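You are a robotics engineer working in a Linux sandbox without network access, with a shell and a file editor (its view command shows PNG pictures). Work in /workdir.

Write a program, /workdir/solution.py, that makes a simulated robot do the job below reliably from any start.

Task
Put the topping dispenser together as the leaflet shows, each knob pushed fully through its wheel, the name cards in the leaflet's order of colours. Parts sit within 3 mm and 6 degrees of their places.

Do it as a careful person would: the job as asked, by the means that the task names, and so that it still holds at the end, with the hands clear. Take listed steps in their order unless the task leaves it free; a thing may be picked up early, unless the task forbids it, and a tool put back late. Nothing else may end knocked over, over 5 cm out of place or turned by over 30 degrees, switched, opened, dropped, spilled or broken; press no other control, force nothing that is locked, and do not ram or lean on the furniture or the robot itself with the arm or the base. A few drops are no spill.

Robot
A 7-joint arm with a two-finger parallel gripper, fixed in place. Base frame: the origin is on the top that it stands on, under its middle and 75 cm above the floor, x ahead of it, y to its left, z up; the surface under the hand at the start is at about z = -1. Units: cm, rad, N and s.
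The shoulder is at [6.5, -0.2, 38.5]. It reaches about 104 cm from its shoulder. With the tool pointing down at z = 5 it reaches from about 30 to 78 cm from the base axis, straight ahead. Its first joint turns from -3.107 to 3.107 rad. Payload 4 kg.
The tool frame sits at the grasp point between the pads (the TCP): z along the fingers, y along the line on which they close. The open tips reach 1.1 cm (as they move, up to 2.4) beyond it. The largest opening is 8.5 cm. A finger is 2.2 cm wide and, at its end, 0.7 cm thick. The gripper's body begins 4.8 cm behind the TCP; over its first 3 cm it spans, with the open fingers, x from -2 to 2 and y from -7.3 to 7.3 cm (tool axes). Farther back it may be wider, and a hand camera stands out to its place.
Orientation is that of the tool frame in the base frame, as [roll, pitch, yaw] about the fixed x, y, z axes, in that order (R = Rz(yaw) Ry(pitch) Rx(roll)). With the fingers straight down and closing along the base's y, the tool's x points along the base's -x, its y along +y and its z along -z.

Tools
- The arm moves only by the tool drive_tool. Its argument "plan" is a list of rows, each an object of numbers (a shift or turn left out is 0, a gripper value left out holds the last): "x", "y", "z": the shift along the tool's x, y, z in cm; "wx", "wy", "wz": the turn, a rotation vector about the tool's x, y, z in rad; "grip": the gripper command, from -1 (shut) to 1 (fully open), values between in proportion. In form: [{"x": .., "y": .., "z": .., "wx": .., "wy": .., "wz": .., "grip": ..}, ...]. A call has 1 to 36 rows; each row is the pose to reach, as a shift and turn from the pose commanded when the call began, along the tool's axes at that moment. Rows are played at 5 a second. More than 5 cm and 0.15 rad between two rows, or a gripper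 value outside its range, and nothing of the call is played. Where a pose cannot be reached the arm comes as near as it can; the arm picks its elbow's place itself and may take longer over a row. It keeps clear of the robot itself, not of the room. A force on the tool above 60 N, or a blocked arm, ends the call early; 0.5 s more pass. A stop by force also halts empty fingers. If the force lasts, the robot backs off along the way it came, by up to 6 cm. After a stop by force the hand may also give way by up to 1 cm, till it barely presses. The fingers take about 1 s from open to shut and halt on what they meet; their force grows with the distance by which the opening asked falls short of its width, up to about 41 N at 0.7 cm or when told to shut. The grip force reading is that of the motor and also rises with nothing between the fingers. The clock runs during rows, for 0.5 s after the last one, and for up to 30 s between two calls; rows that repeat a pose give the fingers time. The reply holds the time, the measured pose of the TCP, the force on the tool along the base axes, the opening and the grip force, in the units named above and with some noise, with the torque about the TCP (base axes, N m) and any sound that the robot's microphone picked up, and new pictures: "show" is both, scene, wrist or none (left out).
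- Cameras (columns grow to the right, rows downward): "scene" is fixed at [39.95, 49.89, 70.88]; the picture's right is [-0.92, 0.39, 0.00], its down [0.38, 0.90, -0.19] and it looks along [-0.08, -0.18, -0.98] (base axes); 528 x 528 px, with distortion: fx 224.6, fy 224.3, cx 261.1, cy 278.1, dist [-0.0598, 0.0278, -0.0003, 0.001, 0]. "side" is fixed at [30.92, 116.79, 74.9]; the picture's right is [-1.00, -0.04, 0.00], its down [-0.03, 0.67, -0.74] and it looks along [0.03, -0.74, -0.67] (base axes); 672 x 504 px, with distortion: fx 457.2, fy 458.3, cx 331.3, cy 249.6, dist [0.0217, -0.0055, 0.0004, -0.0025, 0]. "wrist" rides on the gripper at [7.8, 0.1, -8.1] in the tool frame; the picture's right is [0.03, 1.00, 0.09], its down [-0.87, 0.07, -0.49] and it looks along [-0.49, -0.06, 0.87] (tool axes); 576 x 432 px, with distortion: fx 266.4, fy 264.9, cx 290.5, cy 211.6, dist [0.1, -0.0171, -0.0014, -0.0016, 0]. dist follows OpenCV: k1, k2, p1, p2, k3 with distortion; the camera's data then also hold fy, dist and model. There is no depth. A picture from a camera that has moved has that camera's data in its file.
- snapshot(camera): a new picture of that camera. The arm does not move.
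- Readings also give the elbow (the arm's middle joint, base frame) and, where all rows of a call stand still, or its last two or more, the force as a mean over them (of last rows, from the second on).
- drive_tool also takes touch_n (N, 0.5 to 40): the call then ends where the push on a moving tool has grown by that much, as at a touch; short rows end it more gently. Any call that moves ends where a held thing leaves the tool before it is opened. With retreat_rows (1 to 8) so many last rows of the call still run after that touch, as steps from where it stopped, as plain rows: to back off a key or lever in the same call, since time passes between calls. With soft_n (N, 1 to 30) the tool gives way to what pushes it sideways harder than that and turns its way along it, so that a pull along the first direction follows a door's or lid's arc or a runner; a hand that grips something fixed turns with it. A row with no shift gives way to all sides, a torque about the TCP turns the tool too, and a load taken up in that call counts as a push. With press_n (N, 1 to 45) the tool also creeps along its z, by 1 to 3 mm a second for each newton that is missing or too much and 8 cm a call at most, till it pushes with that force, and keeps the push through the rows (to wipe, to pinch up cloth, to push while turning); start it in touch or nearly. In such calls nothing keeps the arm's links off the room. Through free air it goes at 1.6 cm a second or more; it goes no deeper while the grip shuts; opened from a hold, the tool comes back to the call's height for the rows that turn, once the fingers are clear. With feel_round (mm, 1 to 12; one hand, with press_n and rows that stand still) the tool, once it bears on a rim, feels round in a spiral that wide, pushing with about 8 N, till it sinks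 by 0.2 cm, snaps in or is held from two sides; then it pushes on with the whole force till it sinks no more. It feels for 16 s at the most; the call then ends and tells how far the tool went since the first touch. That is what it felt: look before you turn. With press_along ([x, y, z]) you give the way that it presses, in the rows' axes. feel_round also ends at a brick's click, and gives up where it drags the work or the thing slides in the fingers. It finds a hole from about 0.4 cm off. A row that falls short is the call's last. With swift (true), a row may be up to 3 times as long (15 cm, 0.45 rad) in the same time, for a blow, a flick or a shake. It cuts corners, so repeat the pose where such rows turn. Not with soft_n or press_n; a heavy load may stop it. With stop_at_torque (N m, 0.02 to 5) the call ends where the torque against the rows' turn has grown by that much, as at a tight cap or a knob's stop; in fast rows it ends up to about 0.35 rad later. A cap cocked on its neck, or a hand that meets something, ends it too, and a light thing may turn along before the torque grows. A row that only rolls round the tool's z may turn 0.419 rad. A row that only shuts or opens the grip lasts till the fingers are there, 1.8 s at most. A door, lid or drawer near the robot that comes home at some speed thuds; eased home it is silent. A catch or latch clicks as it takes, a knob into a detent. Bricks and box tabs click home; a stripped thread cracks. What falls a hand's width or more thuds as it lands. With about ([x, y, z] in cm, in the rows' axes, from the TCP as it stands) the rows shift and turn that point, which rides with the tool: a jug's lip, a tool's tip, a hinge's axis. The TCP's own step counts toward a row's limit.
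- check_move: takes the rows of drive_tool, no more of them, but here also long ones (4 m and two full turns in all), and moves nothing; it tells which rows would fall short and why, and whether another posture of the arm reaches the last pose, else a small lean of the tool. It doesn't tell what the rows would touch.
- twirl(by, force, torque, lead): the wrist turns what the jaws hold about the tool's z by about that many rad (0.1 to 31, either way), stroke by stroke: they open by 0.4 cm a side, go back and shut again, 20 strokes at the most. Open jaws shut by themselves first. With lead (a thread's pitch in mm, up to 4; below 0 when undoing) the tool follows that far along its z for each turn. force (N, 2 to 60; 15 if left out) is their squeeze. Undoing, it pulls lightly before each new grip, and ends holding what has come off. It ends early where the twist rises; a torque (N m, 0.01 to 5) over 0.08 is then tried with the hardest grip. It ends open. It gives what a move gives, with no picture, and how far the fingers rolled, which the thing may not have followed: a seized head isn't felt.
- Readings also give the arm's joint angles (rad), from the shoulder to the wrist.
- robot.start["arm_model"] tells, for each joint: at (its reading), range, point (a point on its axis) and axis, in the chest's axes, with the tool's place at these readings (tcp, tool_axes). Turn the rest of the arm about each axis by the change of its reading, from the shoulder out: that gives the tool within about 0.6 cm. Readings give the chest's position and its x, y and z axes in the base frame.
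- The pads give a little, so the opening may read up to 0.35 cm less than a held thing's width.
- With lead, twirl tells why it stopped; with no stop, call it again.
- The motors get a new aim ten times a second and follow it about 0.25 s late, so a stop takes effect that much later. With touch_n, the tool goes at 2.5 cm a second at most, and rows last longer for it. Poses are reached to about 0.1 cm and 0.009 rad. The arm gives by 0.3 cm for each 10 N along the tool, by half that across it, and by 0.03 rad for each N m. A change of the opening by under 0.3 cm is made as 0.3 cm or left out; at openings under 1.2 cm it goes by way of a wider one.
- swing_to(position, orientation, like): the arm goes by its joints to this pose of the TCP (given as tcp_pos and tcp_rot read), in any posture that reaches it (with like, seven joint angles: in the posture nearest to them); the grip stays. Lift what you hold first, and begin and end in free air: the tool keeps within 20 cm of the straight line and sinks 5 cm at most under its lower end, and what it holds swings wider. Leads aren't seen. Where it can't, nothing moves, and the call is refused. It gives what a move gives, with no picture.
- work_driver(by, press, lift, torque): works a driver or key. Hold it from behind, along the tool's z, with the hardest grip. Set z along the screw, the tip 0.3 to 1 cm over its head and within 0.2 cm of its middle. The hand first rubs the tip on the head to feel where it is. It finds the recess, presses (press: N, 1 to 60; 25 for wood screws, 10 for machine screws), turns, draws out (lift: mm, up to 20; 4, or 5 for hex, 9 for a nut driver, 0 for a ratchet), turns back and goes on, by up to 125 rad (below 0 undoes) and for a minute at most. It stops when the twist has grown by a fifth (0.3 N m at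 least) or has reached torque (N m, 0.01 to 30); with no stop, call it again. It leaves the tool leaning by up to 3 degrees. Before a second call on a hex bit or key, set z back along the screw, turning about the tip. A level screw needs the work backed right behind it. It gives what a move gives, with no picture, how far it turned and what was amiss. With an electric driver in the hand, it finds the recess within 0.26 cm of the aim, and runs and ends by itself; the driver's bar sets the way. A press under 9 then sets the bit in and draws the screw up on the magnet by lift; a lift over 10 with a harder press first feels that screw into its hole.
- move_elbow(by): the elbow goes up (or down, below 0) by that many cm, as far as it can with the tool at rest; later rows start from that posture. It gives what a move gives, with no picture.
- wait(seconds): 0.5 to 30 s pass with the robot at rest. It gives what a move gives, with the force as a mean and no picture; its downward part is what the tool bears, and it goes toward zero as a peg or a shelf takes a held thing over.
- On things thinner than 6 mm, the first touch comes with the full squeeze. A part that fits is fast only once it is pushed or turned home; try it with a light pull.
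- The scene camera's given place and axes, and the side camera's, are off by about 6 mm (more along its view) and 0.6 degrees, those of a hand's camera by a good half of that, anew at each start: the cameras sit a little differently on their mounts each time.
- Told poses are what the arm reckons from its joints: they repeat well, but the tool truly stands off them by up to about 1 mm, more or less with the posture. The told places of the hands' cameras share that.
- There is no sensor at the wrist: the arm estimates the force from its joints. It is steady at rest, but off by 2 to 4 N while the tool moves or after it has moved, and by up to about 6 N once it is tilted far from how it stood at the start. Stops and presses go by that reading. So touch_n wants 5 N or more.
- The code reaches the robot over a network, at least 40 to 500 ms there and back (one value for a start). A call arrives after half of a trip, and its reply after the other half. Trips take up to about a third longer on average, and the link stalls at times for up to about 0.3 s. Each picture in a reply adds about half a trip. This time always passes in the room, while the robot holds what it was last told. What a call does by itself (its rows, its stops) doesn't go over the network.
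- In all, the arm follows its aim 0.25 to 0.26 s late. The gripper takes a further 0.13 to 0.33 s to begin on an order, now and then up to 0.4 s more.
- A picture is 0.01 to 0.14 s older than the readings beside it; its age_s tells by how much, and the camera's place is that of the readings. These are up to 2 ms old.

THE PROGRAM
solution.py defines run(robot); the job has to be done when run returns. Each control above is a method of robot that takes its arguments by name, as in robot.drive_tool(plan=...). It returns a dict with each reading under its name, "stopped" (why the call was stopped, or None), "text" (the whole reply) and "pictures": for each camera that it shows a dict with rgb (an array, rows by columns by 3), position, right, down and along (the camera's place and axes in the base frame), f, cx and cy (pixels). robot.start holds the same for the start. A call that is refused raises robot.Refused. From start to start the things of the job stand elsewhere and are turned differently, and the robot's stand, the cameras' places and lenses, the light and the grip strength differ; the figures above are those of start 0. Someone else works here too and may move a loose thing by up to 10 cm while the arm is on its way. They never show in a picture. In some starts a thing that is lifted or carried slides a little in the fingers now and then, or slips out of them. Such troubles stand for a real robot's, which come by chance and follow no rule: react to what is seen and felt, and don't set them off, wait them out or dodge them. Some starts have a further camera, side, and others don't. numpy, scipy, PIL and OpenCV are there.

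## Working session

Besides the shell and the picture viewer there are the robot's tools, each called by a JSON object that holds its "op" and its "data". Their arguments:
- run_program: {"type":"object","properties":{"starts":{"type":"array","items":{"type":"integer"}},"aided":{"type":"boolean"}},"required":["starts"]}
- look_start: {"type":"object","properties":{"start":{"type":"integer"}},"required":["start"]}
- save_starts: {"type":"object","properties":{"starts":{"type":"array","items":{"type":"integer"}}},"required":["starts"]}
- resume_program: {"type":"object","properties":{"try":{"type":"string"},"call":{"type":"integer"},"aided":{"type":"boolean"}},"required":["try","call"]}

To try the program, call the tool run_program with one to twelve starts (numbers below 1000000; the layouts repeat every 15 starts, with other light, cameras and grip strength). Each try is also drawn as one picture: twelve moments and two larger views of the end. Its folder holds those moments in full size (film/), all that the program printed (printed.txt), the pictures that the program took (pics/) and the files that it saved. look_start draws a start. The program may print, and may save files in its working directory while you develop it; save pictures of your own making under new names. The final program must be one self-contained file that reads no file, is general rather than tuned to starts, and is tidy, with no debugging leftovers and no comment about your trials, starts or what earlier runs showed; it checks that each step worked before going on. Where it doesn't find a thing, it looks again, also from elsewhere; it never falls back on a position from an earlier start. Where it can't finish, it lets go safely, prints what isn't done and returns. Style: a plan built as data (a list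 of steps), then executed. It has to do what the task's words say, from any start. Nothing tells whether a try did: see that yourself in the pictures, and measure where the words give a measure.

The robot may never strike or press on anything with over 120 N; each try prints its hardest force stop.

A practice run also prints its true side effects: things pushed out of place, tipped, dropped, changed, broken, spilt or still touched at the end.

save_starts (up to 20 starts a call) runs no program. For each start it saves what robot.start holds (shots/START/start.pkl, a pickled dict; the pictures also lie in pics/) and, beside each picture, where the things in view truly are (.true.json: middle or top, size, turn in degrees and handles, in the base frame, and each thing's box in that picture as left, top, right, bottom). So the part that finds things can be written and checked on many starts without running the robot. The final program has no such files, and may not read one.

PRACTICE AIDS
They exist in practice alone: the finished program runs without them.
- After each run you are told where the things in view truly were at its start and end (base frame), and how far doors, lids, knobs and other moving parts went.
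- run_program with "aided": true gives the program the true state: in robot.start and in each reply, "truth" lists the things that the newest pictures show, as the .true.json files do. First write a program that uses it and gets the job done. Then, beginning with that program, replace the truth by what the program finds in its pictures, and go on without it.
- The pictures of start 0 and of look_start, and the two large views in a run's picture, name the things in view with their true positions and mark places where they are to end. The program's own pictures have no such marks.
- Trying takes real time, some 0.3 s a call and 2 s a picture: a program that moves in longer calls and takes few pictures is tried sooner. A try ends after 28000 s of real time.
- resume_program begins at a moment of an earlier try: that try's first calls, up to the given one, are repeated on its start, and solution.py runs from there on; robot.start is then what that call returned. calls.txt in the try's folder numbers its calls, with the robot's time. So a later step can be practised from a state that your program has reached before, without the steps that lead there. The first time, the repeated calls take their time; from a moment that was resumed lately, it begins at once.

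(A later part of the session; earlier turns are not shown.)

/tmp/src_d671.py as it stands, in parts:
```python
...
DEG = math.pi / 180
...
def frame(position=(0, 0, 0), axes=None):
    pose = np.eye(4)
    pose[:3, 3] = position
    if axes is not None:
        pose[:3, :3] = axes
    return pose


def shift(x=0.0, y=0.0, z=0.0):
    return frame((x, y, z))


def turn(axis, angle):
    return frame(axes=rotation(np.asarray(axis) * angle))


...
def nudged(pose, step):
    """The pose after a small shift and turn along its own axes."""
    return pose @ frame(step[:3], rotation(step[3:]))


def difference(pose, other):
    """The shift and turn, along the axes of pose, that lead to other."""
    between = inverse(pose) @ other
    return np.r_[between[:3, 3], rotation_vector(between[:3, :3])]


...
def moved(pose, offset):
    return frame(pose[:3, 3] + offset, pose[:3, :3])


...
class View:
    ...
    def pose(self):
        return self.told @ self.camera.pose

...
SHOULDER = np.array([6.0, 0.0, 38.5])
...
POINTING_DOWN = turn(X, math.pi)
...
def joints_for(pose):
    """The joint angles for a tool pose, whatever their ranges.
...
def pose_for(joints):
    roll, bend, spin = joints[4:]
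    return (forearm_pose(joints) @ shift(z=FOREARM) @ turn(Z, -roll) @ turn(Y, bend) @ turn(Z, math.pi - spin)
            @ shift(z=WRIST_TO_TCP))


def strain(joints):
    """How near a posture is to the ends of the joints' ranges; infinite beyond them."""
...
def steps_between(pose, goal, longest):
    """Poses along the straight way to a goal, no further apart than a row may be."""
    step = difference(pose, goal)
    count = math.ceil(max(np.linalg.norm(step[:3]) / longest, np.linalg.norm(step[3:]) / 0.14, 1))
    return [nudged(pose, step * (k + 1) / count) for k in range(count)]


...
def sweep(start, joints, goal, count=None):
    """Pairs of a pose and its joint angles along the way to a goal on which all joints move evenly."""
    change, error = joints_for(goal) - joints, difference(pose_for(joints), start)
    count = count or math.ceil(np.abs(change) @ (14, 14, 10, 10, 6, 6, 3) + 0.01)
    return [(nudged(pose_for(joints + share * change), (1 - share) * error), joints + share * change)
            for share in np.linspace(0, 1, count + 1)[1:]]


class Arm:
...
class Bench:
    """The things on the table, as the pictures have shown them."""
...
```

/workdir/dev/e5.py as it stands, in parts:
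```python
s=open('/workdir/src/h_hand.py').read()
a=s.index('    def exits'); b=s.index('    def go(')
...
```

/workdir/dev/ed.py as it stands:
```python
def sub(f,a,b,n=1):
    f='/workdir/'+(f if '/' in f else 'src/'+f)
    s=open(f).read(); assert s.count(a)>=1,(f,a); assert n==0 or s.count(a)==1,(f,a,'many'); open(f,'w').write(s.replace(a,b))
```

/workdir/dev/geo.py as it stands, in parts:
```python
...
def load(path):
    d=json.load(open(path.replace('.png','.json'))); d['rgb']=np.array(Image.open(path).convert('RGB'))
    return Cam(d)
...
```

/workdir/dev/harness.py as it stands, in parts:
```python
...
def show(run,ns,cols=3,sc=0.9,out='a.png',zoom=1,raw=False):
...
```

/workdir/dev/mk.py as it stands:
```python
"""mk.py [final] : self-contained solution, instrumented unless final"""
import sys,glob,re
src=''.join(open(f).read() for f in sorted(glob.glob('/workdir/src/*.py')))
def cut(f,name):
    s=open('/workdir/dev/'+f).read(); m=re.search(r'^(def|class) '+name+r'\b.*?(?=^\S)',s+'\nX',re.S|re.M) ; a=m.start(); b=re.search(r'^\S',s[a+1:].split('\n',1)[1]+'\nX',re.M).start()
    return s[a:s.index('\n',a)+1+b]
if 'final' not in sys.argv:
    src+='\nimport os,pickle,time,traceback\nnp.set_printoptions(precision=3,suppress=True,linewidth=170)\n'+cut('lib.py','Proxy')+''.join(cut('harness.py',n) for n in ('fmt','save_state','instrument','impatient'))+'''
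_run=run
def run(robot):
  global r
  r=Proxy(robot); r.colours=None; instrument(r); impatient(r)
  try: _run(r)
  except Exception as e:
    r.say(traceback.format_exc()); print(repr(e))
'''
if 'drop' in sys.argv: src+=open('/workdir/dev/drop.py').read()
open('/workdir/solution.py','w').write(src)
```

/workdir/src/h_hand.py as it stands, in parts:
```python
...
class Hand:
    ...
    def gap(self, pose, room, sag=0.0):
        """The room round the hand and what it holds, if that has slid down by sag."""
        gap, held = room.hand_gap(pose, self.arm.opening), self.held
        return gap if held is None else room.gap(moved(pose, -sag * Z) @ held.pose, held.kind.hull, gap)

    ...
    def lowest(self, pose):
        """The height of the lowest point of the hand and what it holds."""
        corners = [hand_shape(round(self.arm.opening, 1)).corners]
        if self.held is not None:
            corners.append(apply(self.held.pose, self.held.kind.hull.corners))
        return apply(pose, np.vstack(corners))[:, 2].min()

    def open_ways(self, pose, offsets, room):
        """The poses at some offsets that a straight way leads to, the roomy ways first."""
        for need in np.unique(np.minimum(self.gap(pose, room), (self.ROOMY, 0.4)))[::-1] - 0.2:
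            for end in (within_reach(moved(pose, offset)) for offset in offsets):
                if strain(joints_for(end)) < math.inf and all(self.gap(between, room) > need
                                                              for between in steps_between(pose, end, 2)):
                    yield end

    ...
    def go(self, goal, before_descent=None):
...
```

```bash
cd /workdir/dev; cat ed.py; python - <<'E'
from ed import sub
sub('h_hand.py','''        """The poses at some offsets that a straight way leads to, the roomy ways first."""
        for need in''','''        """The poses at some offsets that a straight way leads to, the roomy ways first."""
        awkward = strain(joints_for(pose)) == math.inf
        for need in''')
sub('h_hand.py','''                if strain(joints_for(end)) < math.inf and all(self.gap(between, room) > need
                                                              for between in steps_between(pose, end, 2)):
''','''                if (awkward or strain(joints_for(end)) < math.inf) \\
                        and all(self.gap(between, room) > need for between in steps_between(pose, end, 2)):
''')
E
grep -n "exits(\|open_ways(" ../src/*.py; python mk.py; cat > firstmove.py <<'E'
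from harness import *
S=pickle.load(open('/tmp/starts.pkl','rb'))
def ik(q,goal,err):
    q=q.copy()
    for _ in range(60):
        p=pose_for(q); e=difference(nudged(p,err),goal)*np.r_[1,1,1,30,30,30]
        if np.abs(e).max()<1e-3: break
        J=np.array([difference(p,pose_for(q+1e-4*np.eye(7)[k]))*np.r_[1,1,1,30,30,30]/1e-4 for k in range(7)]).T
        d=np.linalg.pinv(J)@e; q+=d*min(1,0.05/np.abs(d).max())
    return q
class Rb: pass
bad=0
for n in sorted(S):
  for dz in (0,27-S[n]['tcp_pos'][2]):
    rb=Rb(); rb.start=S[n]
    B=Bench(); B.headroom=29.
    h=Hand.__new__(Hand); h.bench=B; h.held=None; h.arm=arm=Arm(rb)
    err=difference(pose_for(arm.joints),arm.pose)
    def follow(way,*a,**k):
        arm.joints=ik(arm.joints,way[-1],err); arm.pose=way[-1].copy(); log.append(round(arm.pose[2,3])); assert len(log)<9; return True
    def swing(goal):
        sw=sweep(arm.pose,arm.joints,goal); log.append(('low',round(min(h.lowest(p) for p,_ in sw),1),'dq',np.abs(sw[-1][1]-arm.joints).max().round(1))); return True
    arm.follow,arm.swing,log=follow,swing,[]
    if dz: follow([moved(arm.pose,dz*Z)]); log=[]
    side=math.copysign(1,arm.pose[1,3]); p0=arm.pose[:3,3].round()
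    facing = frame(SHOULDER * (1, 1, 0)) @ turn(Z, side * 25 * DEG)
    goal=facing @ shift(46, 0, 40) @ turn(Z, side * 90 * DEG) @ turn(Y, -15 * DEG) @ POINTING_DOWN
    try: h.go(goal)
    except Trouble as t: log.append(str(t)); bad+=1
    if abs(p0[1])<9 or isinstance(log[-1],str): print(n,p0,log)
print('bad',bad)
E
python firstmove.py
```

```text
def sub(f,a,b,n=1):
    f='/workdir/'+(f if '/' in f else 'src/'+f)
    s=open(f).read(); assert s.count(a)>=1,(f,a); assert n==0 or s.count(a)==1,(f,a,'many'); open(f,'w').write(s.replace(a,b))
../src/h_hand.py:43:    def open_ways(self, pose, offsets, room):
../src/h_hand.py:52:    def exits(self, pose, height, room, count):
../src/h_hand.py:63:        ends = self.open_ways(pose, ways / ways[:, 2:] * rise, room)
../src/h_hand.py:80:        exits = functools.cache(lambda z: [self.exits(pose, z, room, 1 + 2 * (z > 40)) for pose in (start, goal)])
../src/h_hand.py:82:            for up, down in itertools.product(*exits(height)):
../src/h_hand.py:99:        for aside in self.open_ways(self.arm.pose, np.c_[polygon(4.5, 8), np.zeros(8)], room):
../src/h_hand.py:118:            higher = self.exits(back[0], back[0][2, 3] + 8, room, 1) if len(back) < 4 else []
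1 [49.  5. 33.] [('low', np.float64(31.6), 'dq', np.float64(1.0))]
1 [49.  5. 27.] [32, ('low', np.float64(30.8), 'dq', np.float64(1.0))]
17 [49. -8. 36.] [('low', np.float64(34.8), 'dq', np.float64(0.9))]
17 [49. -8. 27.] [32, ('low', np.float64(31.0), 'dq', np.float64(0.8))]
25 [54.  5. 28.] [32, ('low', np.float64(30.4), 'dq', np.float64(1.1))]
25 [54.  5. 27.] [32, ('low', np.float64(30.4), 'dq', np.float64(1.1))]
27 [53.  6. 29.] [32, ('low', np.float64(30.2), 'dq', np.float64(1.1))]
27 [53.  6. 27.] [32, ('low', np.float64(30.2), 'dq', np.float64(1.1))]
28 [46. -2. 38.] [('low', np.float64(37.7), 'dq', np.float64(4.2))]
28 [46. -2. 27.] [32, ('low', np.float64(31.7), 'dq', np.float64(4.2))]
46 [53.  4. 31.] [('low', np.float64(29.4), 'dq', np.float64(1.1))]
46 [53.  4. 27.] [32, ('low', np.float64(30.4), 'dq', np.float64(1.1))]
47 [54.  5. 35.] [('low', np.float64(33.6), 'dq', np.float64(0.9))]
47 [54.  5. 27.] [32, ('low', np.float64(30.8), 'dq', np.float64(0.9))]
51 [46.  5. 39.] [('low', np.float64(36.0), 'dq', np.float64(1.1))]
51 [46.  5. 27.] [32, ('low', np.float64(30.8), 'dq', np.float64(1.1))]
52 [54.  5. 29.] [32, ('low', np.float64(30.4), 'dq', np.float64(1.1))]
52 [54.  5. 27.] [32, ('low', np.float64(30.4), 'dq', np.float64(1.1))]
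59 [50.  8. 30.] [32, ('low', np.float64(30.6), 'dq', np.float64(1.0))]
59 [50.  8. 27.] [32, ('low', np.float64(30.6), 'dq', np.float64(1.0))]
87 [54.  3. 28.] [32, ('low', np.float64(30.4), 'dq', np.float64(1.1))]
87 [54.  3. 27.] [32, ('low', np.float64(30.4), 'dq', np.float64(1.1))]
92 [54. -3. 38.] [('low', np.float64(36.1), 'dq', np.float64(1.0))]
92 [54. -3. 27.] [32, ('low', np.float64(31.0), 'dq', np.float64(0.9))]
1001 [50. -5. 35.] [('low', np.float64(33.3), 'dq', np.float64(0.9))]
1001 [50. -5. 27.] [32, ('low', np.float64(30.9), 'dq', np.float64(0.9))]
1008 [54. -1. 29.] [32, ('low', np.float64(29.4), 'dq', np.float64(4.3))]
1008 [54. -1. 27.] [32, ('low', np.float64(29.4), 'dq', np.float64(4.3))]
1013 [47.  7. 36.] [('low', np.float64(34.1), 'dq', np.float64(1.0))]
1013 [47.  7. 27.] [32, ('low', np.float64(30.9), 'dq', np.float64(0.9))]
1032 [54. -8. 30.] [32, ('low', np.float64(30.8), 'dq', np.float64(0.9))]
1032 [54. -8. 27.] [32, ('low', np.float64(30.8), 'dq', np.float64(0.9))]
1047 [52.  8. 32.] [('low', np.float64(30.7), 'dq', np.float64(1.1))]
1047 [52.  8. 27.] [32, ('low', np.float64(30.3), 'dq', np.float64(1.1))]
bad 0
```

```bash
cd /workdir/dev; python - <<'E'
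from ed import sub
sub('h_hand.py','''        awkward = strain(joints_for(pose)) == math.inf
''','''        awkward = pose is self.arm.pose and strain(joints_for(pose)) == math.inf
''')
E
python mk.py; python firstmove.py | tail -1; awk 'length>120' ../src/*.py; cp -r ../src /tmp/src_bak18; df -h /workdir | tail -1
```

```text
bad 0
/dev/vda        252G   24G   58G  29% /
```

{"op": "run_program", "data": {"starts": [87,83,93,94,95,96,97,98,99,100]}}

```text
start 87: the program ran to its end; ended at 1832 s after 800 calls; force stops 0; side effects: none; picture: runs/056_start87/film.png
truly, at the start (base frame, cm): topping dispenser stand middle [36.2, 3.7, 3.8], turned 40.0 degrees; crumb catcher middle [55.0, -9.5, 0.3], turned 55.0 degrees; granola name card middle [63.4, 36.0, 1.6], turned -124.0 degrees; wheel chute middle [74.6, 17.9, 2.8], turned 69.0 degrees; portion wheel middle [56.2, 40.6, 1.6], turned 50.0 degrees; dispenser knob middle [61.2, 20.5, 1.8], turned 56.0 degrees; topping hopper middle [31.1, -45.9, 5.3], turned 62.0 degrees; hopper lid middle [39.2, -33.6, 1.2], turned 49.0 degrees; raisins name card middle [59.2, 29.7, 1.6], turned 55.0 degrees; wheel chute middle [52.0, 33.2, 2.8], turned 47.0 degrees; portion wheel middle [82.0, 28.8, 1.6], turned 36.0 degrees; dispenser knob middle [64.8, 26.1, 1.8], turned 26.0 degrees; topping hopper middle [17.4, -35.4, 5.3], turned 73.0 degrees; hopper lid middle [28.7, -27.0, 1.2], turned 42.0 degrees; almonds name card middle [55.0, 23.4, 1.6], turned 56.0 degrees; wheel chute middle [69.9, 11.0, 2.8], turned 61.0 degrees
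truly, at the end (base frame, cm): topping dispenser stand middle [36.1, 3.9, 3.8], turned 40.0 degrees; crumb catcher middle [36.8, 3.0, 0.9], turned 40.0 degrees; granola name card middle [31.4, -6.8, 7.8], turned 40.0 degrees; wheel chute middle [43.3, 11.7, 9.8], turned 41.0 degrees; portion wheel middle [27.2, -1.8, 11.7], turned 49.0 degrees; dispenser knob middle [28.1, -2.9, 11.6], turned 41.0 degrees; topping hopper middle [43.3, 11.7, 18.2], turned 40.0 degrees; hopper lid middle [27.2, -1.8, 24.8], turned 40.0 degrees; raisins name card middle [39.4, -0.1, 7.8], turned -140.0 degrees; wheel chute middle [27.1, -1.9, 9.8], turned 40.0 degrees; portion wheel middle [43.3, 11.7, 11.7], turned 47.0 degrees; dispenser knob middle [36.2, 3.8, 11.6], turned 41.0 degrees; topping hopper middle [35.2, 5.0, 18.2], turned 40.0 degrees; hopper lid middle [35.1, 5.0, 24.8], turned 40.0 degrees; almonds name card middle [47.4, 6.8, 7.8], turned 40.0 degrees; wheel chute middle [35.2, 4.9, 9.8], turned 40.0 degrees

start 83: the program ran to its end; ended at 526 s after 180 calls; force stops 0; side effects: toppings3 leaflet on the floor; picture: runs/056_start83/film.png
truly, at the start (base frame, cm): topping dispenser stand middle [25.6, 26.0, 4.2], turned 114.0 degrees; crumb catcher middle [44.6, 28.8, 0.7], turned 100.0 degrees; granola name card middle [32.7, 64.7, 2.0], turned -89.0 degrees; wheel chute middle [16.2, 47.1, 3.2], turned 108.0 degrees; portion wheel middle [16.6, 67.1, 1.9], turned 78.0 degrees; dispenser knob middle [39.7, 49.7, 2.1], turned 91.0 degrees; topping hopper middle [50.6, -16.0, 5.6], turned 130.0 degrees; hopper lid middle [49.9, 2.3, 1.5], turned 111.0 degrees; raisins name card middle [32.9, 57.1, 2.0], turned -89.0 degrees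; wheel chute middle [18.8, 56.7, 3.2], turned 121.0 degrees; portion wheel middle [51.4, 60.5, 1.9], turned 91.0 degrees; dispenser knob middle [38.9, 57.7, 2.1], turned 69.0 degrees; topping hopper middle [37.4, -18.0, 5.6], turned 74.0 degrees; hopper lid middle [39.0, -3.0, 1.5], turned 77.0 degrees; almonds name card middle [33.0, 49.5, 2.0], turned 91.0 degrees; wheel chute middle [50.4, 49.4, 3.2], turned 96.0 degrees
truly, at the end (base frame, cm): topping dispenser stand middle [25.6, 26.0, 4.2], turned 114.0 degrees; crumb catcher middle [44.6, 28.8, 0.7], turned 100.0 degrees; granola name card middle [32.7, 64.7, 2.0], turned -89.0 degrees; wheel chute middle [16.2, 47.1, 3.2], turned 108.0 degrees; portion wheel middle [16.6, 67.1, 1.9], turned 78.0 degrees; dispenser knob middle [39.7, 49.7, 2.1], turned 91.0 degrees; topping hopper middle [50.6, -16.0, 5.6], turned 130.0 degrees; hopper lid middle [49.9, 2.3, 1.5], turned 111.0 degrees; raisins name card middle [32.9, 57.1, 2.0], turned -89.0 degrees; wheel chute middle [18.8, 56.7, 3.2], turned 121.0 degrees; portion wheel middle [51.4, 60.5, 1.9], turned 91.0 degrees; dispenser knob middle [38.9, 57.7, 2.1], turned 69.0 degrees; topping hopper middle [37.4, -18.0, 5.6], turned 74.0 degrees; hopper lid middle [39.0, -3.0, 1.5], turned 77.0 degrees; almonds name card middle [33.0, 49.5, 2.0], turned 91.0 degrees; wheel chute middle [50.4, 49.4, 3.2], turned 96.0 degrees
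Nothing is done: the leaflet wasn't found.

start 93: the program ran to its end; ended at 1720 s after 751 calls; force stops 0; side effects: none; picture: runs/056_start93/film.png
truly, at the start (base frame, cm): topping dispenser stand middle [28.0, 13.4, 4.3], turned 88.0 degrees; crumb catcher middle [49.3, 15.3, 0.8], turned 98.0 degrees; granola name card middle [31.6, 46.4, 2.1], turned -88.0 degrees; wheel chute middle [26.1, 38.5, 3.3], turned 99.0 degrees; portion wheel middle [51.5, 39.2, 2.0], turned 81.0 degrees; dispenser knob middle [39.4, 46.2, 2.2], turned 101.0 degrees; topping hopper middle [53.3, -22.7, 5.7], turned 75.0 degrees; hopper lid middle [49.5, -7.4, 1.6], turned 76.0 degrees; raisins name card middle [31.0, 61.6, 2.1], turned -88.0 degrees; wheel chute middle [20.8, 49.4, 3.3], turned 65.0 degrees; portion wheel middle [19.3, 62.3, 2.0], turned 96.0 degrees; dispenser knob middle [37.5, 52.0, 2.2], turned 87.0 degrees; topping hopper middle [35.5, -21.6, 5.7], turned 96.0 degrees; hopper lid middle [37.2, -10.5, 1.6], turned 90.0 degrees; almonds name card middle [31.3, 54.0, 2.1], turned -88.0 degrees; wheel chute middle [51.5, 46.5, 3.3], turned 73.0 degrees
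truly, at the end (base frame, cm): topping dispenser stand middle [27.8, 13.4, 4.3], turned 88.0 degrees; crumb catcher middle [29.0, 13.4, 1.4], turned 88.0 degrees; granola name card middle [32.6, 2.8, 8.3], turned -92.0 degrees; wheel chute middle [26.1, 3.0, 10.3], turned 88.0 degrees; portion wheel middle [26.1, 3.1, 12.1], turned 97.0 degrees; dispenser knob middle [27.6, 3.1, 12.0], turned 89.0 degrees; topping hopper middle [26.5, 13.6, 18.7], turned 88.0 degrees; hopper lid middle [26.5, 13.7, 25.3], turned 88.0 degrees; raisins name card middle [33.0, 13.3, 8.3], turned 88.0 degrees; wheel chute middle [26.5, 13.5, 10.3], turned 88.0 degrees; portion wheel middle [26.5, 13.6, 12.1], turned 89.0 degrees; dispenser knob middle [27.9, 13.6, 12.0], turned 89.0 degrees; topping hopper middle [26.8, 23.8, 18.7], turned 88.0 degrees; hopper lid middle [26.8, 23.9, 25.3], turned 88.0 degrees; almonds name card middle [33.3, 23.8, 8.3], turned -92.0 degrees; wheel chute middle [26.8, 23.9, 10.3], turned 88.0 degrees

start 94: the program ran to its end; ended at 1352 s after 412 calls; force stops 0; side effects: td chute1 on the floor; picture: runs/056_start94/film.png
truly, at the start (base frame, cm): topping dispenser stand middle [26.3, 23.4, 3.9], turned 89.0 degrees; crumb catcher middle [47.1, 16.3, 0.4], turned 82.0 degrees; granola name card middle [33.7, 58.0, 1.7], turned 88.0 degrees; wheel chute middle [25.2, 45.9, 2.9], turned 72.0 degrees; portion wheel middle [51.7, 46.0, 1.7], turned 84.0 degrees; dispenser knob middle [39.8, 51.4, 1.9], turned 61.0 degrees; topping hopper middle [48.6, -21.2, 5.4], turned 93.0 degrees; hopper lid middle [50.5, -7.3, 1.3], turned 76.0 degrees; raisins name card middle [33.9, 65.6, 1.7], turned 88.0 degrees; wheel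 chute middle [56.2, 52.7, 2.9], turned 78.0 degrees; portion wheel middle [20.9, 56.6, 1.7], turned 68.0 degrees; dispenser knob middle [39.7, 56.6, 1.9], turned 85.0 degrees; topping hopper middle [38.0, -16.7, 5.4], turned 79.0 degrees; hopper lid middle [38.6, -4.2, 1.3], turned 75.0 degrees; almonds name card middle [33.4, 50.4, 1.7], turned -92.0 degrees; wheel chute middle [26.9, 66.5, 2.9], turned 83.0 degrees
truly, at the end (base frame, cm): topping dispenser stand middle [26.3, 23.4, 3.9], turned 89.0 degrees; crumb catcher middle [27.5, 23.3, 1.0], turned 89.0 degrees; granola name card middle [33.4, 58.0, 1.7], turned 88.0 degrees; wheel chute middle [25.0, 23.4, 9.9], turned 89.0 degrees; portion wheel middle [51.7, 46.0, 1.7], turned 85.0 degrees; dispenser knob middle [39.8, 51.3, 1.9], turned 60.0 degrees; topping hopper middle [48.6, -21.2, 5.4], turned 93.0 degrees; hopper lid middle [50.5, -7.3, 1.3], turned 76.0 degrees; raisins name card middle [33.9, 65.6, 1.7], turned 88.0 degrees; wheel chute middle [155.4, 60.8, -71.6], turned -71.0 degrees; portion wheel middle [20.9, 56.6, 1.7], turned 68.0 degrees; dispenser knob middle [37.9, 57.6, 1.9], turned 119.0 degrees; topping hopper middle [38.0, -16.7, 5.4], turned 79.0 degrees; hopper lid middle [38.6, -4.2, 1.3], turned 75.0 degrees; almonds name card middle [33.4, 50.4, 1.7], turned -92.0 degrees; wheel chute middle [24.8, 13.0, 9.9], turned 89.0 degrees
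[53] crumb catcher (middle): it slipped out of the fingers
[144] chute (right): it slipped out of the fingers
[268] chute (right): it wasn't found
[389] chute (right): it wasn't found
RuntimeError('TOO LONG')

start 95: the program ran to its end; ended at 1785 s after 776 calls; force stops 0; side effects: none; picture: runs/056_start95/film.png
truly, at the start (base frame, cm): topping dispenser stand middle [30.9, -1.0, 3.6], turned 49.0 degrees; crumb catcher middle [47.5, -15.8, 0.1], turned 27.0 degrees; granola name card middle [55.0, 13.4, 1.4], turned -133.0 degrees; wheel chute middle [46.7, 15.7, 2.6], turned 61.0 degrees; portion wheel middle [51.3, 22.8, 1.3], turned 40.0 degrees; dispenser knob middle [60.1, 9.8, 1.5], turned 59.0 degrees; topping hopper middle [19.3, -46.3, 5.0], turned 45.0 degrees; hopper lid middle [29.6, -36.3, 0.9], turned 40.0 degrees; raisins name card middle [60.2, 18.9, 1.4], turned -133.0 degrees; wheel chute middle [63.6, -2.4, 2.6], turned 13.0 degrees; portion wheel middle [72.5, -1.1, 1.3], turned 23.0 degrees; dispenser knob middle [65.1, 14.3, 1.5], turned 47.0 degrees; topping hopper middle [10.6, -36.7, 5.0], turned 62.0 degrees; hopper lid middle [23.2, -26.2, 0.9], turned 35.0 degrees; almonds name card middle [65.5, 24.4, 1.4], turned -133.0 degrees; wheel chute middle [81.3, 7.9, 2.6], turned 48.0 degrees
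truly, at the end (base frame, cm): topping dispenser stand middle [30.7, -0.8, 3.6], turned 49.0 degrees; crumb catcher middle [31.6, -1.6, 0.7], turned 49.0 degrees; granola name card middle [27.6, -12.1, 7.6], turned -131.0 degrees; wheel chute middle [29.7, 0.1, 9.6], turned 49.0 degrees; portion wheel middle [22.8, -7.7, 11.4], turned 49.0 degrees; dispenser knob middle [23.9, -8.6, 11.3], turned 49.0 degrees; topping hopper middle [36.6, 8.0, 18.0], turned 49.0 degrees; hopper lid middle [36.6, 8.0, 24.6], turned 49.0 degrees; raisins name card middle [34.5, -4.2, 7.6], turned -131.0 degrees; wheel chute middle [22.8, -7.8, 9.6], turned 49.0 degrees; portion wheel middle [36.6, 8.0, 11.3], turned 48.0 degrees; dispenser knob middle [30.9, -0.9, 11.4], turned 49.0 degrees; topping hopper middle [29.7, 0.1, 18.0], turned 49.0 degrees; hopper lid middle [29.7, 0.1, 24.6], turned 48.0 degrees; almonds name card middle [41.5, 3.7, 7.6], turned 49.0 degrees; wheel chute middle [36.6, 8.0, 9.6], turned 49.0 degrees

start 96: the program ran to its end; ended at 1932 s after 753 calls; force stops 0; side effects: none; picture: runs/056_start96/film.png
truly, at the start (base frame, cm): topping dispenser stand middle [38.2, 5.9, 4.2], turned 72.0 degrees; crumb catcher middle [50.8, -8.3, 0.7], turned 54.0 degrees; granola name card middle [62.2, 36.2, 2.0], turned -115.0 degrees; wheel chute middle [49.8, 27.9, 3.2], turned 45.0 degrees; portion wheel middle [72.3, 12.3, 1.9], turned 99.0 degrees; dispenser knob middle [62.8, 20.9, 2.1], turned 40.0 degrees; topping hopper middle [36.0, -42.1, 5.6], turned 37.0 degrees; hopper lid middle [41.5, -29.1, 1.5], turned 60.0 degrees; raisins name card middle [55.9, 22.4, 2.0], turned -115.0 degrees; wheel chute middle [53.4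, 36.2, 3.2], turned 54.0 degrees; portion wheel middle [77.9, 17.3, 1.9], turned 50.0 degrees; dispenser knob middle [65.7, 25.8, 2.1], turned 75.0 degrees; topping hopper middle [21.5, -36.5, 5.6], turned 55.0 degrees; hopper lid middle [27.4, -23.4, 1.5], turned 69.0 degrees; almonds name card middle [59.1, 29.3, 2.0], turned -115.0 degrees; wheel chute middle [58.6, 44.1, 3.2], turned 31.0 degrees
truly, at the end (base frame, cm): topping dispenser stand middle [38.1, 6.0, 4.2], turned 72.0 degrees; crumb catcher middle [39.2, 5.5, 1.3], turned 72.0 degrees; granola name card middle [39.7, -5.6, 8.2], turned 72.0 degrees; wheel chute middle [36.8, 6.4, 10.2], turned 72.0 degrees; portion wheel middle [33.5, -3.7, 12.0], turned 72.0 degrees; dispenser knob middle [41.4, 16.0, 11.9], turned 72.0 degrees; topping hopper middle [33.5, -3.7, 18.6], turned 73.0 degrees; hopper lid middle [36.6, 6.4, 25.2], turned 72.0 degrees; raisins name card middle [42.9, 4.4, 8.2], turned -108.0 degrees; wheel chute middle [33.6, -3.6, 10.2], turned 73.0 degrees; portion wheel middle [36.7, 6.5, 12.0], turned 73.0 degrees; dispenser knob middle [34.9, -4.1, 11.9], turned 72.0 degrees; topping hopper middle [40.0, 16.5, 18.6], turned 72.0 degrees; hopper lid middle [40.0, 16.6, 25.2], turned 72.0 degrees; almonds name card middle [46.1, 14.5, 8.2], turned 73.0 degrees; wheel chute middle [40.0, 16.5, 10.2], turned 72.0 degrees

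start 97: the program ran to its end; ended at 1839 s after 738 calls; force stops 0; side effects: none; picture: runs/056_start97/film.png
truly, at the start (base frame, cm): topping dispenser stand middle [32.8, 15.6, 3.5], turned 81.0 degrees; crumb catcher middle [49.2, 14.8, 0.0], turned 91.0 degrees; granola name card middle [31.9, 54.5, 1.3], turned -84.0 degrees; wheel chute middle [51.6, 49.6, 2.5], turned 91.0 degrees; portion wheel middle [25.1, 59.7, 1.2], turned 93.0 degrees; dispenser knob middle [39.6, 39.0, 1.4], turned 106.0 degrees; topping hopper middle [48.6, -24.5, 4.9], turned 62.0 degrees; hopper lid middle [48.9, -7.0, 0.8], turned 98.0 degrees; raisins name card middle [33.5, 39.3, 1.3], turned -83.0 degrees; wheel chute middle [25.1, 47.9, 2.5], turned 95.0 degrees; portion wheel middle [26.7, 40.4, 1.2], turned 91.0 degrees; dispenser knob middle [39.3, 47.6, 1.4], turned 96.0 degrees; topping hopper middle [35.4, -22.5, 4.9], turned 87.0 degrees; hopper lid middle [36.2, -8.2, 0.8], turned 93.0 degrees; almonds name card middle [32.7, 46.9, 1.3], turned -84.0 degrees; wheel chute middle [51.6, 40.6, 2.5], turned 79.0 degrees
truly, at the end (base frame, cm): topping dispenser stand middle [32.6, 15.7, 3.5], turned 81.0 degrees; crumb catcher middle [33.8, 15.5, 0.6], turned 81.0 degrees; granola name card middle [36.1, 4.5, 7.5], turned 81.0 degrees; wheel chute middle [31.4, 15.8, 9.5], turned 81.0 degrees; portion wheel middle [31.4, 15.7, 11.4], turned 80.0 degrees; dispenser knob middle [32.9, 15.5, 11.3], turned 81.0 degrees; topping hopper middle [31.5, 15.8, 17.9], turned 81.0 degrees; hopper lid middle [31.5, 15.9, 24.5], turned 81.0 degrees; raisins name card middle [37.7, 14.9, 7.5], turned -99.0 degrees; wheel chute middle [32.9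, 26.2, 9.5], turned 81.0 degrees; portion wheel middle [29.6, 5.6, 11.3], turned 82.0 degrees; dispenser knob middle [31.1, 5.4, 11.2], turned 82.0 degrees; topping hopper middle [32.9, 26.2, 17.9], turned 82.0 degrees; hopper lid middle [32.9, 26.2, 24.5], turned 81.0 degrees; almonds name card middle [39.3, 25.3, 7.5], turned -99.0 degrees; wheel chute middle [29.7, 5.5, 9.5], turned 81.0 degrees
[124] chute (right): it isn't where it was

start 98: the program ran to its end; ended at 1172 s after 466 calls; force stops 0; side effects: td chute2 on the floor; picture: runs/056_start98/film.png
truly, at the start (base frame, cm): topping dispenser stand middle [25.6, 26.0, 4.2], turned 114.0 degrees; crumb catcher middle [44.6, 28.8, 0.7], turned 100.0 degrees; granola name card middle [32.7, 64.7, 2.0], turned -89.0 degrees; wheel chute middle [16.2, 47.1, 3.2], turned 108.0 degrees; portion wheel middle [16.6, 67.1, 1.9], turned 78.0 degrees; dispenser knob middle [39.7, 49.7, 2.1], turned 91.0 degrees; topping hopper middle [50.6, -15.9, 5.6], turned 130.0 degrees; hopper lid middle [49.9, 2.3, 1.5], turned 111.0 degrees; raisins name card middle [32.8, 57.1, 2.0], turned -89.0 degrees; wheel chute middle [18.7, 56.7, 3.2], turned 121.0 degrees; portion wheel middle [51.4, 60.5, 1.9], turned 91.0 degrees; dispenser knob middle [38.9, 57.7, 2.1], turned 69.0 degrees; topping hopper middle [37.4, -18.0, 5.6], turned 74.0 degrees; hopper lid middle [39.0, -3.0, 1.5], turned 77.0 degrees; almonds name card middle [33.0, 49.5, 2.0], turned 91.0 degrees; wheel chute middle [50.4, 49.4, 3.2], turned 96.0 degrees
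truly, at the end (base frame, cm): topping dispenser stand middle [25.6, 26.0, 4.2], turned 114.0 degrees; crumb catcher middle [26.7, 26.4, 1.3], turned 114.0 degrees; granola name card middle [32.7, 64.7, 2.0], turned -89.0 degrees; wheel chute middle [28.5, 15.8, 10.2], turned 114.0 degrees; portion wheel middle [16.6, 67.1, 1.9], turned 78.0 degrees; dispenser knob middle [39.6, 49.7, 2.1], turned 91.0 degrees; topping hopper middle [50.6, -15.9, 5.6], turned 130.0 degrees; hopper lid middle [49.9, 2.3, 1.5], turned 111.0 degrees; raisins name card middle [32.8, 57.1, 2.0], turned -89.0 degrees; wheel chute middle [24.4, 25.5, 10.2], turned 113.0 degrees; portion wheel middle [51.4, 60.5, 1.9], turned 91.0 degrees; dispenser knob middle [38.9, 57.7, 2.1], turned 69.0 degrees; topping hopper middle [37.4, -18.0, 5.6], turned 74.0 degrees; hopper lid middle [39.0, -3.0, 1.5], turned 77.0 degrees; almonds name card middle [33.0, 49.5, 2.0], turned 91.0 degrees; wheel chute middle [73.3, 105.7, -71.3], turned -147.0 degrees
[89] crumb catcher (middle): it slipped out of the fingers
[108] crumb catcher (middle): it slipped out of the fingers
[199] chute (right): it slipped out of the fingers
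[292] chute (right): it wasn't found
[369] chute (right): it wasn't found
RuntimeError("NOT DONE chute (right) it wasn't found")

start 99: the program ran to its end; ended at 1847 s after 811 calls; force stops 0; side effects: none; picture: runs/056_start99/film.png
truly, at the start (base frame, cm): topping dispenser stand middle [24.9, 18.4, 3.8], turned 79.0 degrees; crumb catcher middle [45.4, 23.7, 0.3], turned 95.0 degrees; granola name card middle [22.5, 61.5, 1.6], turned 113.0 degrees; wheel chute middle [46.1, 43.3, 2.8], turned 97.0 degrees; portion wheel middle [20.0, 45.9, 1.5], turned 107.0 degrees; dispenser knob middle [34.2, 48.8, 1.7], turned 80.0 degrees; topping hopper middle [56.3, -14.8, 5.2], turned 97.0 degrees; hopper lid middle [51.3, 3.0, 1.1], turned 101.0 degrees; raisins name card middle [25.5, 54.5, 1.6], turned -66.0 degrees; wheel chute middle [9.9, 43.5, 2.8], turned 119.0 degrees; portion wheel middle [43.0, 55.3, 1.5], turned 85.0 degrees; dispenser knob middle [32.3, 57.0, 1.7], turned 111.0 degrees; topping hopper middle [42.1, -18.6, 5.2], turned 85.0 degrees; hopper lid middle [39.6, -0.4, 1.1], turned 121.0 degrees; almonds name card middle [28.5, 47.5, 1.6], turned 113.0 degrees; wheel chute middle [44.2, 64.4, 2.8], turned 68.0 degrees
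truly, at the end (base frame, cm): topping dispenser stand middle [24.8, 18.4, 3.8], turned 79.0 degrees; crumb catcher middle [25.9, 18.0, 0.9], turned 79.0 degrees; granola name card middle [27.8, 7.2, 7.8], turned -101.0 degrees; wheel chute middle [23.4, 18.7, 9.8], turned 79.0 degrees; portion wheel middle [25.3, 29.0, 11.5], turned 80.0 degrees; dispenser knob middle [25.0, 18.5, 11.5], turned 80.0 degrees; topping hopper middle [23.4, 18.7, 18.2], turned 79.0 degrees; hopper lid middle [23.3, 18.8, 24.8], turned 79.0 degrees; raisins name card middle [29.8, 17.5, 7.8], turned 79.0 degrees; wheel chute middle [21.5, 8.4, 9.8], turned 80.0 degrees; portion wheel middle [23.4, 18.8, 11.6], turned 79.0 degrees; dispenser knob middle [26.8, 28.7, 11.5], turned 82.0 degrees; topping hopper middle [25.3, 29.0, 18.2], turned 79.0 degrees; hopper lid middle [25.3, 29.0, 24.8], turned 79.0 degrees; almonds name card middle [31.7, 27.8, 7.8], turned 79.0 degrees; wheel chute middle [25.4, 29.0, 9.8], turned 79.0 degrees
[523] hopper (right): it isn't where it was
[718] purple card (middle): it isn't where it was

start 100: the program ran to its end; ended at 1762 s after 764 calls; force stops 0; side effects: none; picture: runs/056_start100/film.png
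truly, at the start (base frame, cm): topping dispenser stand middle [37.4, -6.7, 3.7], turned 56.0 degrees; crumb catcher middle [44.4, -25.1, 0.2], turned 39.0 degrees; granola name card middle [70.4, 9.6, 1.5], turned -150.0 degrees; wheel chute middle [64.5, -15.1, 2.7], turned 31.0 degrees; portion wheel middle [53.6, 9.7, 1.4], turned 13.0 degrees; dispenser knob middle [67.7, 1.1, 1.6], turned 39.0 degrees; topping hopper middle [19.7, -49.5, 5.1], turned 54.0 degrees; hopper lid middle [27.7, -40.9, 1.0], turned 31.0 degrees; raisins name card middle [77.0, 13.4, 1.5], turned -150.0 degrees; wheel chute middle [57.3, 19.1, 2.7], turned 48.0 degrees; portion wheel middle [74.0, -13.0, 1.4], turned 30.0 degrees; dispenser knob middle [73.8, 3.8, 1.6], turned 30.0 degrees; topping hopper middle [10.0, -40.4, 5.1], turned 24.0 degrees; hopper lid middle [18.6, -31.5, 1.0], turned 49.0 degrees; almonds name card middle [63.8, 5.8, 1.5], turned -150.0 degrees; wheel chute middle [72.9, 22.9, 2.7], turned 33.0 degrees
truly, at the end (base frame, cm): topping dispenser stand middle [37.2, -6.6, 3.7], turned 56.0 degrees; crumb catcher middle [38.2, -7.4, 0.8], turned 56.0 degrees; granola name card middle [35.5, -18.1, 7.7], turned 56.0 degrees; wheel chute middle [42.1, 2.8, 9.7], turned 55.0 degrees; portion wheel middle [36.2, -5.7, 11.5], turned 56.0 degrees; dispenser knob middle [31.5, -15.2, 11.4], turned 56.0 degrees; topping hopper middle [42.2, 2.8, 18.1], turned 55.0 degrees; hopper lid middle [36.2, -5.7, 24.7], turned 56.0 degrees; raisins name card middle [41.5, -9.5, 7.7], turned 56.0 degrees; wheel chute middle [30.3, -14.5, 9.7], turned 55.0 degrees; portion wheel middle [30.3, -14.4, 11.5], turned 56.0 degrees; dispenser knob middle [37.5, -6.6, 11.4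], turned 57.0 degrees; topping hopper middle [36.3, -5.8, 18.1], turned 56.0 degrees; hopper lid middle [42.3, 2.8, 24.7], turned 55.0 degrees; almonds name card middle [47.4, -0.8, 7.7], turned -124.0 degrees; wheel chute middle [36.2, -5.8, 9.7], turned 56.0 degrees
[149] wheel (left): the fingers didn't close on it
```

View /workdir/runs/056_start83/film.png

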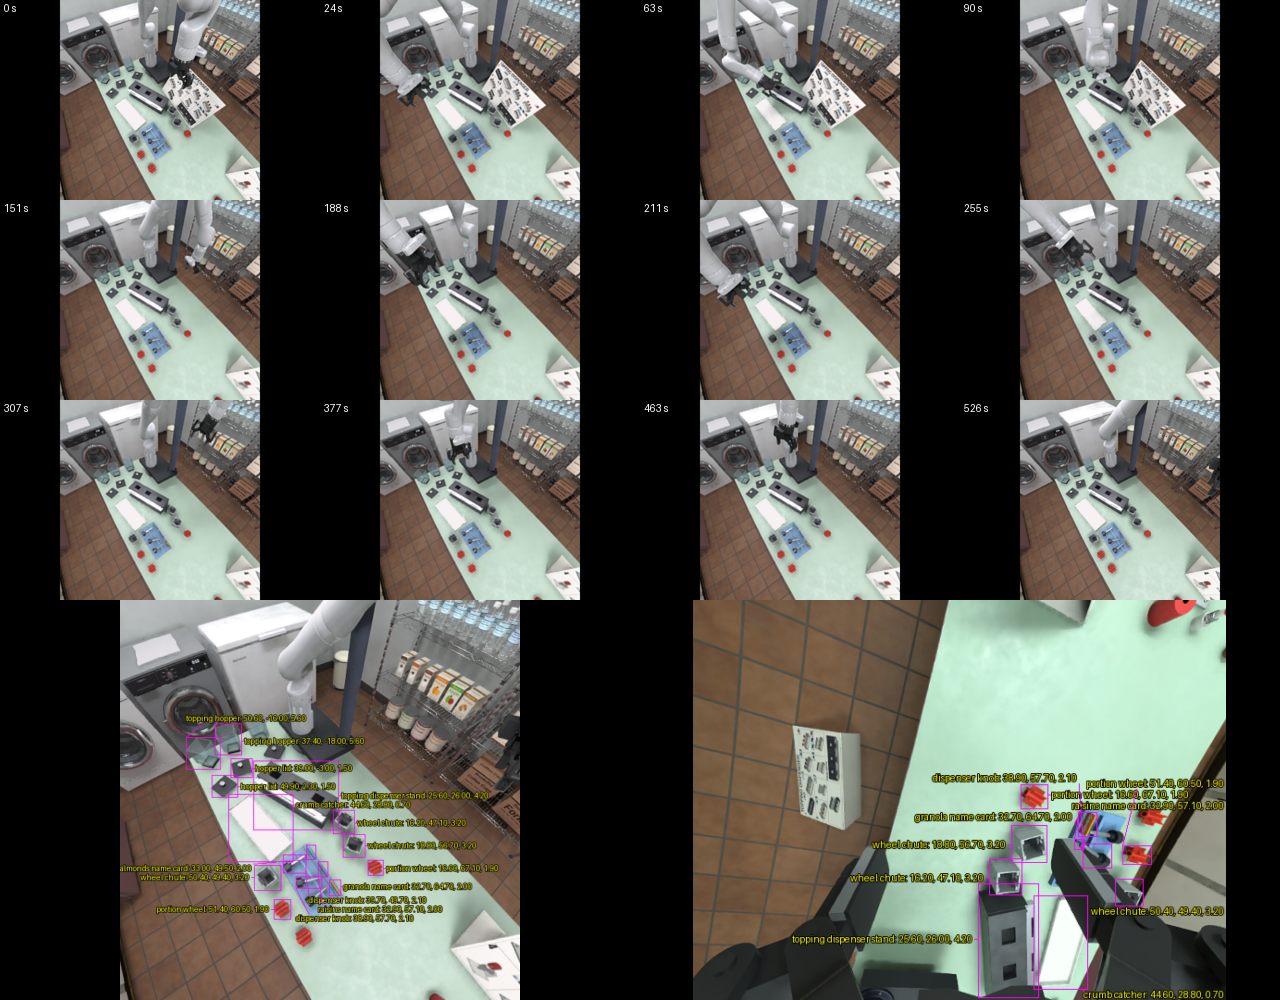

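```bash
cd /workdir/dev; cat ln.sh; ALL=1 W=200 ./ln.sh 056_start83 0 30
```

```text
#!/bin/bash
# ln.sh run from to  (call numbers)
awk -v a="$2" -v b="$3" '{n=substr($1,2)+0} n>=a && n<=b' /workdir/runs/$1/log.txt | if [ -z "$ALL" ]; then grep -v "swing_to.*[0-9] *$" | awk '!/drive_tool/ || /touch_n|press_n|soft_n|stopped|left/'; else cat; fi | sed "s/{'position.*} //; s/the force on the tool changed by as much.*/TOUCH/; s/drive_tool//; s/{'touch_n': \([0-9]*\)}/t\1/; s/-0\.00/0/g; s/0\.00/0/g; s/-0\.0 /0 /g; s/ 0\.0 / 0 /g; s/ [0-9]*s\]//; s/  */ /g" | cut -c1-${W:-150}
[1 swing_to 0 [47.71 19.4 40. ] F [1.6, 2.4, 0.2] w 8.53 0.1 
[2 search stand [([22.0, 33.0, 5.0], 0.68)] cpu 3
[3 swing_to 0 [26.24 29.64 36.59] F [2.6, 1.1, -1.4] w 8.53 0.1 
[4 settle stand 0.86 -8.37 -0.11 0.16 / -0.3 0 0.2
[5 swing_to 0 [60.14 4.95 32.59] F [0.5, 1.0, 0.4] w 8.53 0.1 
[7 swing_to 0 [33.06 -7.58 32.59] F [2.3, 0.3, 1.1] w 8.53 0.1 
[9 swing_to 0 [21.41 16.82 32.63] F [1.4, -1.5, -0.2] w 8.53 0 
[11 swing_to 0 [50.57 29.81 32.57] F [0.9, -0.1, 0.2] w 8.53 0 
[13 swing_to 0 [38.42 52.44 32.64] F [1.4, 1.2, 0.4] w 8.53 0.1 
[15 28 [ 8.81 40.13 32.6 ] F [1.7, 1.6, 0.3] w 8.53 0 
[17 swing_to 0 [-2.6 62.3 32.54] F [1.5, 0.3, 0.7] w 8.53 0.2 
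[18 TROUBLE in look_at the camera can't be brought into place
[18 settle stand 0.86 0.08 0.14 -0.12 / 0.1 -0.1 -0.1
[18 search leaflet [([-26.0, 16.0, 13.0], 0.5)] cpu 20
[19 swing_to 0 [27.6 35.69 18.05] F [1.1, -0.6, 1.1] w 8.53 0 
[21 1 [27.6 35.73 22.05] F [2.3, -0.6, 0.4] w 8.53 0 
[22 swing_to 0 [30.95 26.72 18.17] F [-0.5, 3.8, -0.7] w 8.53 0 
[24 1 [30.9 26.69 22.03] F [1.3, 1.9, -1.2] w 8.53 0 
[25 swing_to 0 [15.92 18.97 18.48] F [1.2, -0.9, 0.5] w 8.53 0 
[26 22 [11.87 32.52 22. ] F [3.9, -2.4, -0.3] w 8.53 0.1 
[27 2 [11.87 32.47 16.02] F [3.3, 0.4, -0.2] w 8.53 0.1 
[28 2 t15 [11.84 32.47 16.07] F [3.4, 0.6, 0.0] w 8.53 0 
[30 swing_to 0 [27.48 33.54 19.66] F [0.3, -1.1, 0.0] w 8.53 0.1 
```

```bash
cd /workdir/dev; grep -h "search leaflet" ../runs/05[2-6]_start*/log.txt | sed 's/cpu.*//' | awk '{$1="";$2="";print}' | tr -s ' ' | tr '\n' ';' ; echo; grep -n -i "leaflet" ../src/c_parts.py ../src/f_kinds.py; grep -n "def show" -A22 harness.py
```

```text
 search leaflet [([36.0, 31.0, 13.0], 0.91)]; search leaflet [([1.0, 45.0, 13.0], 0.85)]; search leaflet []; search leaflet []; search leaflet []; search leaflet []; search leaflet []; search leaflet []; search leaflet []; search leaflet []; search leaflet []; search leaflet [([40.0, 18.0, 12.0], 0.85)]; search leaflet [([36.0, 24.0, 13.0], 0.93)]; search leaflet [([-5.0, 45.0, 12.0], 0.94)]; search leaflet [([3.0, 45.0, 13.0], 0.96)]; search leaflet [([38.0, 49.0, 13.0], 0.92)]; search leaflet [([3.0, 46.0, 13.0], 0.91)]; search leaflet [([37.0, 42.0, 12.0], 0.51)]; search leaflet []; search leaflet [([1.0, 45.0, 13.0], 0.88)]; search leaflet []; search leaflet [([-5.0, 43.0, 13.0], 0.9)]; search leaflet [([3.0, 46.0, 13.0], 0.91)]; search leaflet [([6.0, 54.0, 13.0], 0.89)]; search leaflet [([36.0, 31.0, 12.0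], 0.92)]; search leaflet [([37.0, 42.0, 13.0], 0.84)]; search leaflet [([7.0, 46.0, 12.0], 0.93)]; search leaflet [([37.0, 42.0, 12.0], 0.52)]; search leaflet [([-6.0, 44.0, 13.0], 0.83)]; search leaflet [([47.0, 31.0, 12.0], 0.87)]; search leaflet [([41.0, 18.0, 12.0], 0.93)]; search leaflet [([36.0, 24.0, 13.0], 0.92)]; search leaflet [([-6.0, 44.0, 13.0], 0.89)]; search leaflet [([-5.0, 45.0, 12.0], 0.93)]; search leaflet [([3.0, 45.0, 13.0], 0.92)]; search leaflet [([38.0, 49.0, 13.0], 0.93)]; search leaflet [([47.0, 31.0, 13.0], 0.86)]; search leaflet [([-26.0, 16.0, 13.0], 0.5)]; search leaflet []; search leaflet []; search leaflet []; search leaflet []; search leaflet []; search leaflet []; search leaflet [([31.0, 35.0, 13.0], 0.95)]; search leaflet [([3.0, 46.0, 13.0], 0.88)]; search leaflet [([6.0, 54.0, 13.0], 0.87)]; search leaflet [([35.0, 31.0, 12.0], 0.91)]; search leaflet [([37.0, 42.0, 13.0], 0.87)]; search leaflet [([7.0, 46.0, 13.0], 0.91)]; search leaflet [([1.0, 45.0, 13.0], 0.82)]; search leaflet [([-5.0, 43.0, 13.0], 0.88)];
../src/c_parts.py:18:LEAFLET_PAGE = shift(z=0.48) @ turn(X, 60 * DEG)
../src/c_parts.py:19:LEAFLET_STRIPS = [(4.9, 2.05, 0), (10.5, 2.05, 0), (16.2, 2.05, 0)]
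../src/c_parts.py:88:def on_leaflet(pieces):
../src/c_parts.py:89:    return [piece.placed(LEAFLET_PAGE) for piece in pieces]
../src/c_parts.py:92:def leaflet_shape(x=20.7, y=(0, 30.2)):
../src/c_parts.py:93:    return Shape(on_leaflet([box(x, y, (-0.2, 0), WHITE, SHINY), box((1.3, 19.7), (3.1, 8), (0, 0.01), DARK)]), 0.8)
../src/f_kinds.py:108:    leaflet = Kind("leaflet", leaflet_shape(), Shape([prism([(0, 0), (15, 26.3), (20, 26.3), (20, 0)], 0, 20.7)], 2),
../src/f_kinds.py:109:                   range(0, 360, 8), sign=leaflet_shape((0, 20.7), (0, 9.5)), glances=3, margin=1.0, count=1)
../src/f_kinds.py:174:    return stand, tray, leaflet, catcher, chute, wheel, knob, hopper, lid, cards
../src/f_kinds.py:177:STAND, TRAY, LEAFLET, CATCHER, CHUTE, WHEEL, KNOB, HOPPER, LID, CARDS = make_kinds()
93:def show(run,ns,cols=3,sc=0.9,out='a.png',zoom=1,raw=False):
94-    ims=[]
95-    for n in ns:
96-        r=run
97-        if isinstance(n,tuple): r,n=n
98-        h,v=scene_at(r,n); P=h.bench.parts+[h.held]*bool(h.held)
99-        im=overlay(v,[] if raw else [p for p in P if p.kind not in (ROBOT,LEAFLET)],P,sc=zoom,crop=False)
100-        if zoom>1:
101-            c=np.int32(v.project(apply(v.riders[0].pose,(0,0,4)))*zoom); x,y=np.clip(c-(288,216),0,np.array(im.shape[1::-1])-(576,432)); im=np.ascontiguousarray(im[y:y+432,x:x+576])
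102-        cv2.putText(im,f'{r} {n}',(5,20),0,0.6,(255,0,255),2); ims.append(im)
103-    mont(ims,cols,sc,out)
104-def crops(run,ns,box,sc=2,cols=3,out='a.png',gamma=0.8):
105-    d,R=records(run); ims=[]
106-    for n in ns:
107-        im=np.ascontiguousarray(picture(d,R,n)['rgb'][box[1]:box[3],box[0]:box[2]]); im=cv2.resize(im,None,fx=sc,fy=sc,interpolation=cv2.INTER_CUBIC); im=(255*(im/255.)**gamma).astype(np.uint8); cv2.putText(im,f'{n}',(5,20),0,0.6,(255,0,255),2); ims.append(im)
108-    mont(ims,cols,1,out)
109-def wire(v,pieces,pose=np.eye(4),im=None,col=(255,0,255),gamma=0.6):
110-    if im is None: im=np.ascontiguousarray((255*(v.rgb/255.)**gamma).astype(np.uint8))
111-    for pc in pieces:
112-        for a,b in pc.edges():
113-            q=v.project(apply(pose,np.linspace(a,b,40))); ok=v.shows(q,-50)
114-            for i in range(39):
115-                if ok[i] and ok[i+1]: cv2.line(im,tuple(np.int32(q[i]+.5)),tuple(np.int32(q[i+1]+.5)),col,1)
```

```bash
cd /workdir/dev; python - <<'E'
from harness import *
show('056_start83',[2,4,10,14,16,18],3,0.7,raw=True)
E
```

```text
(no output)
```

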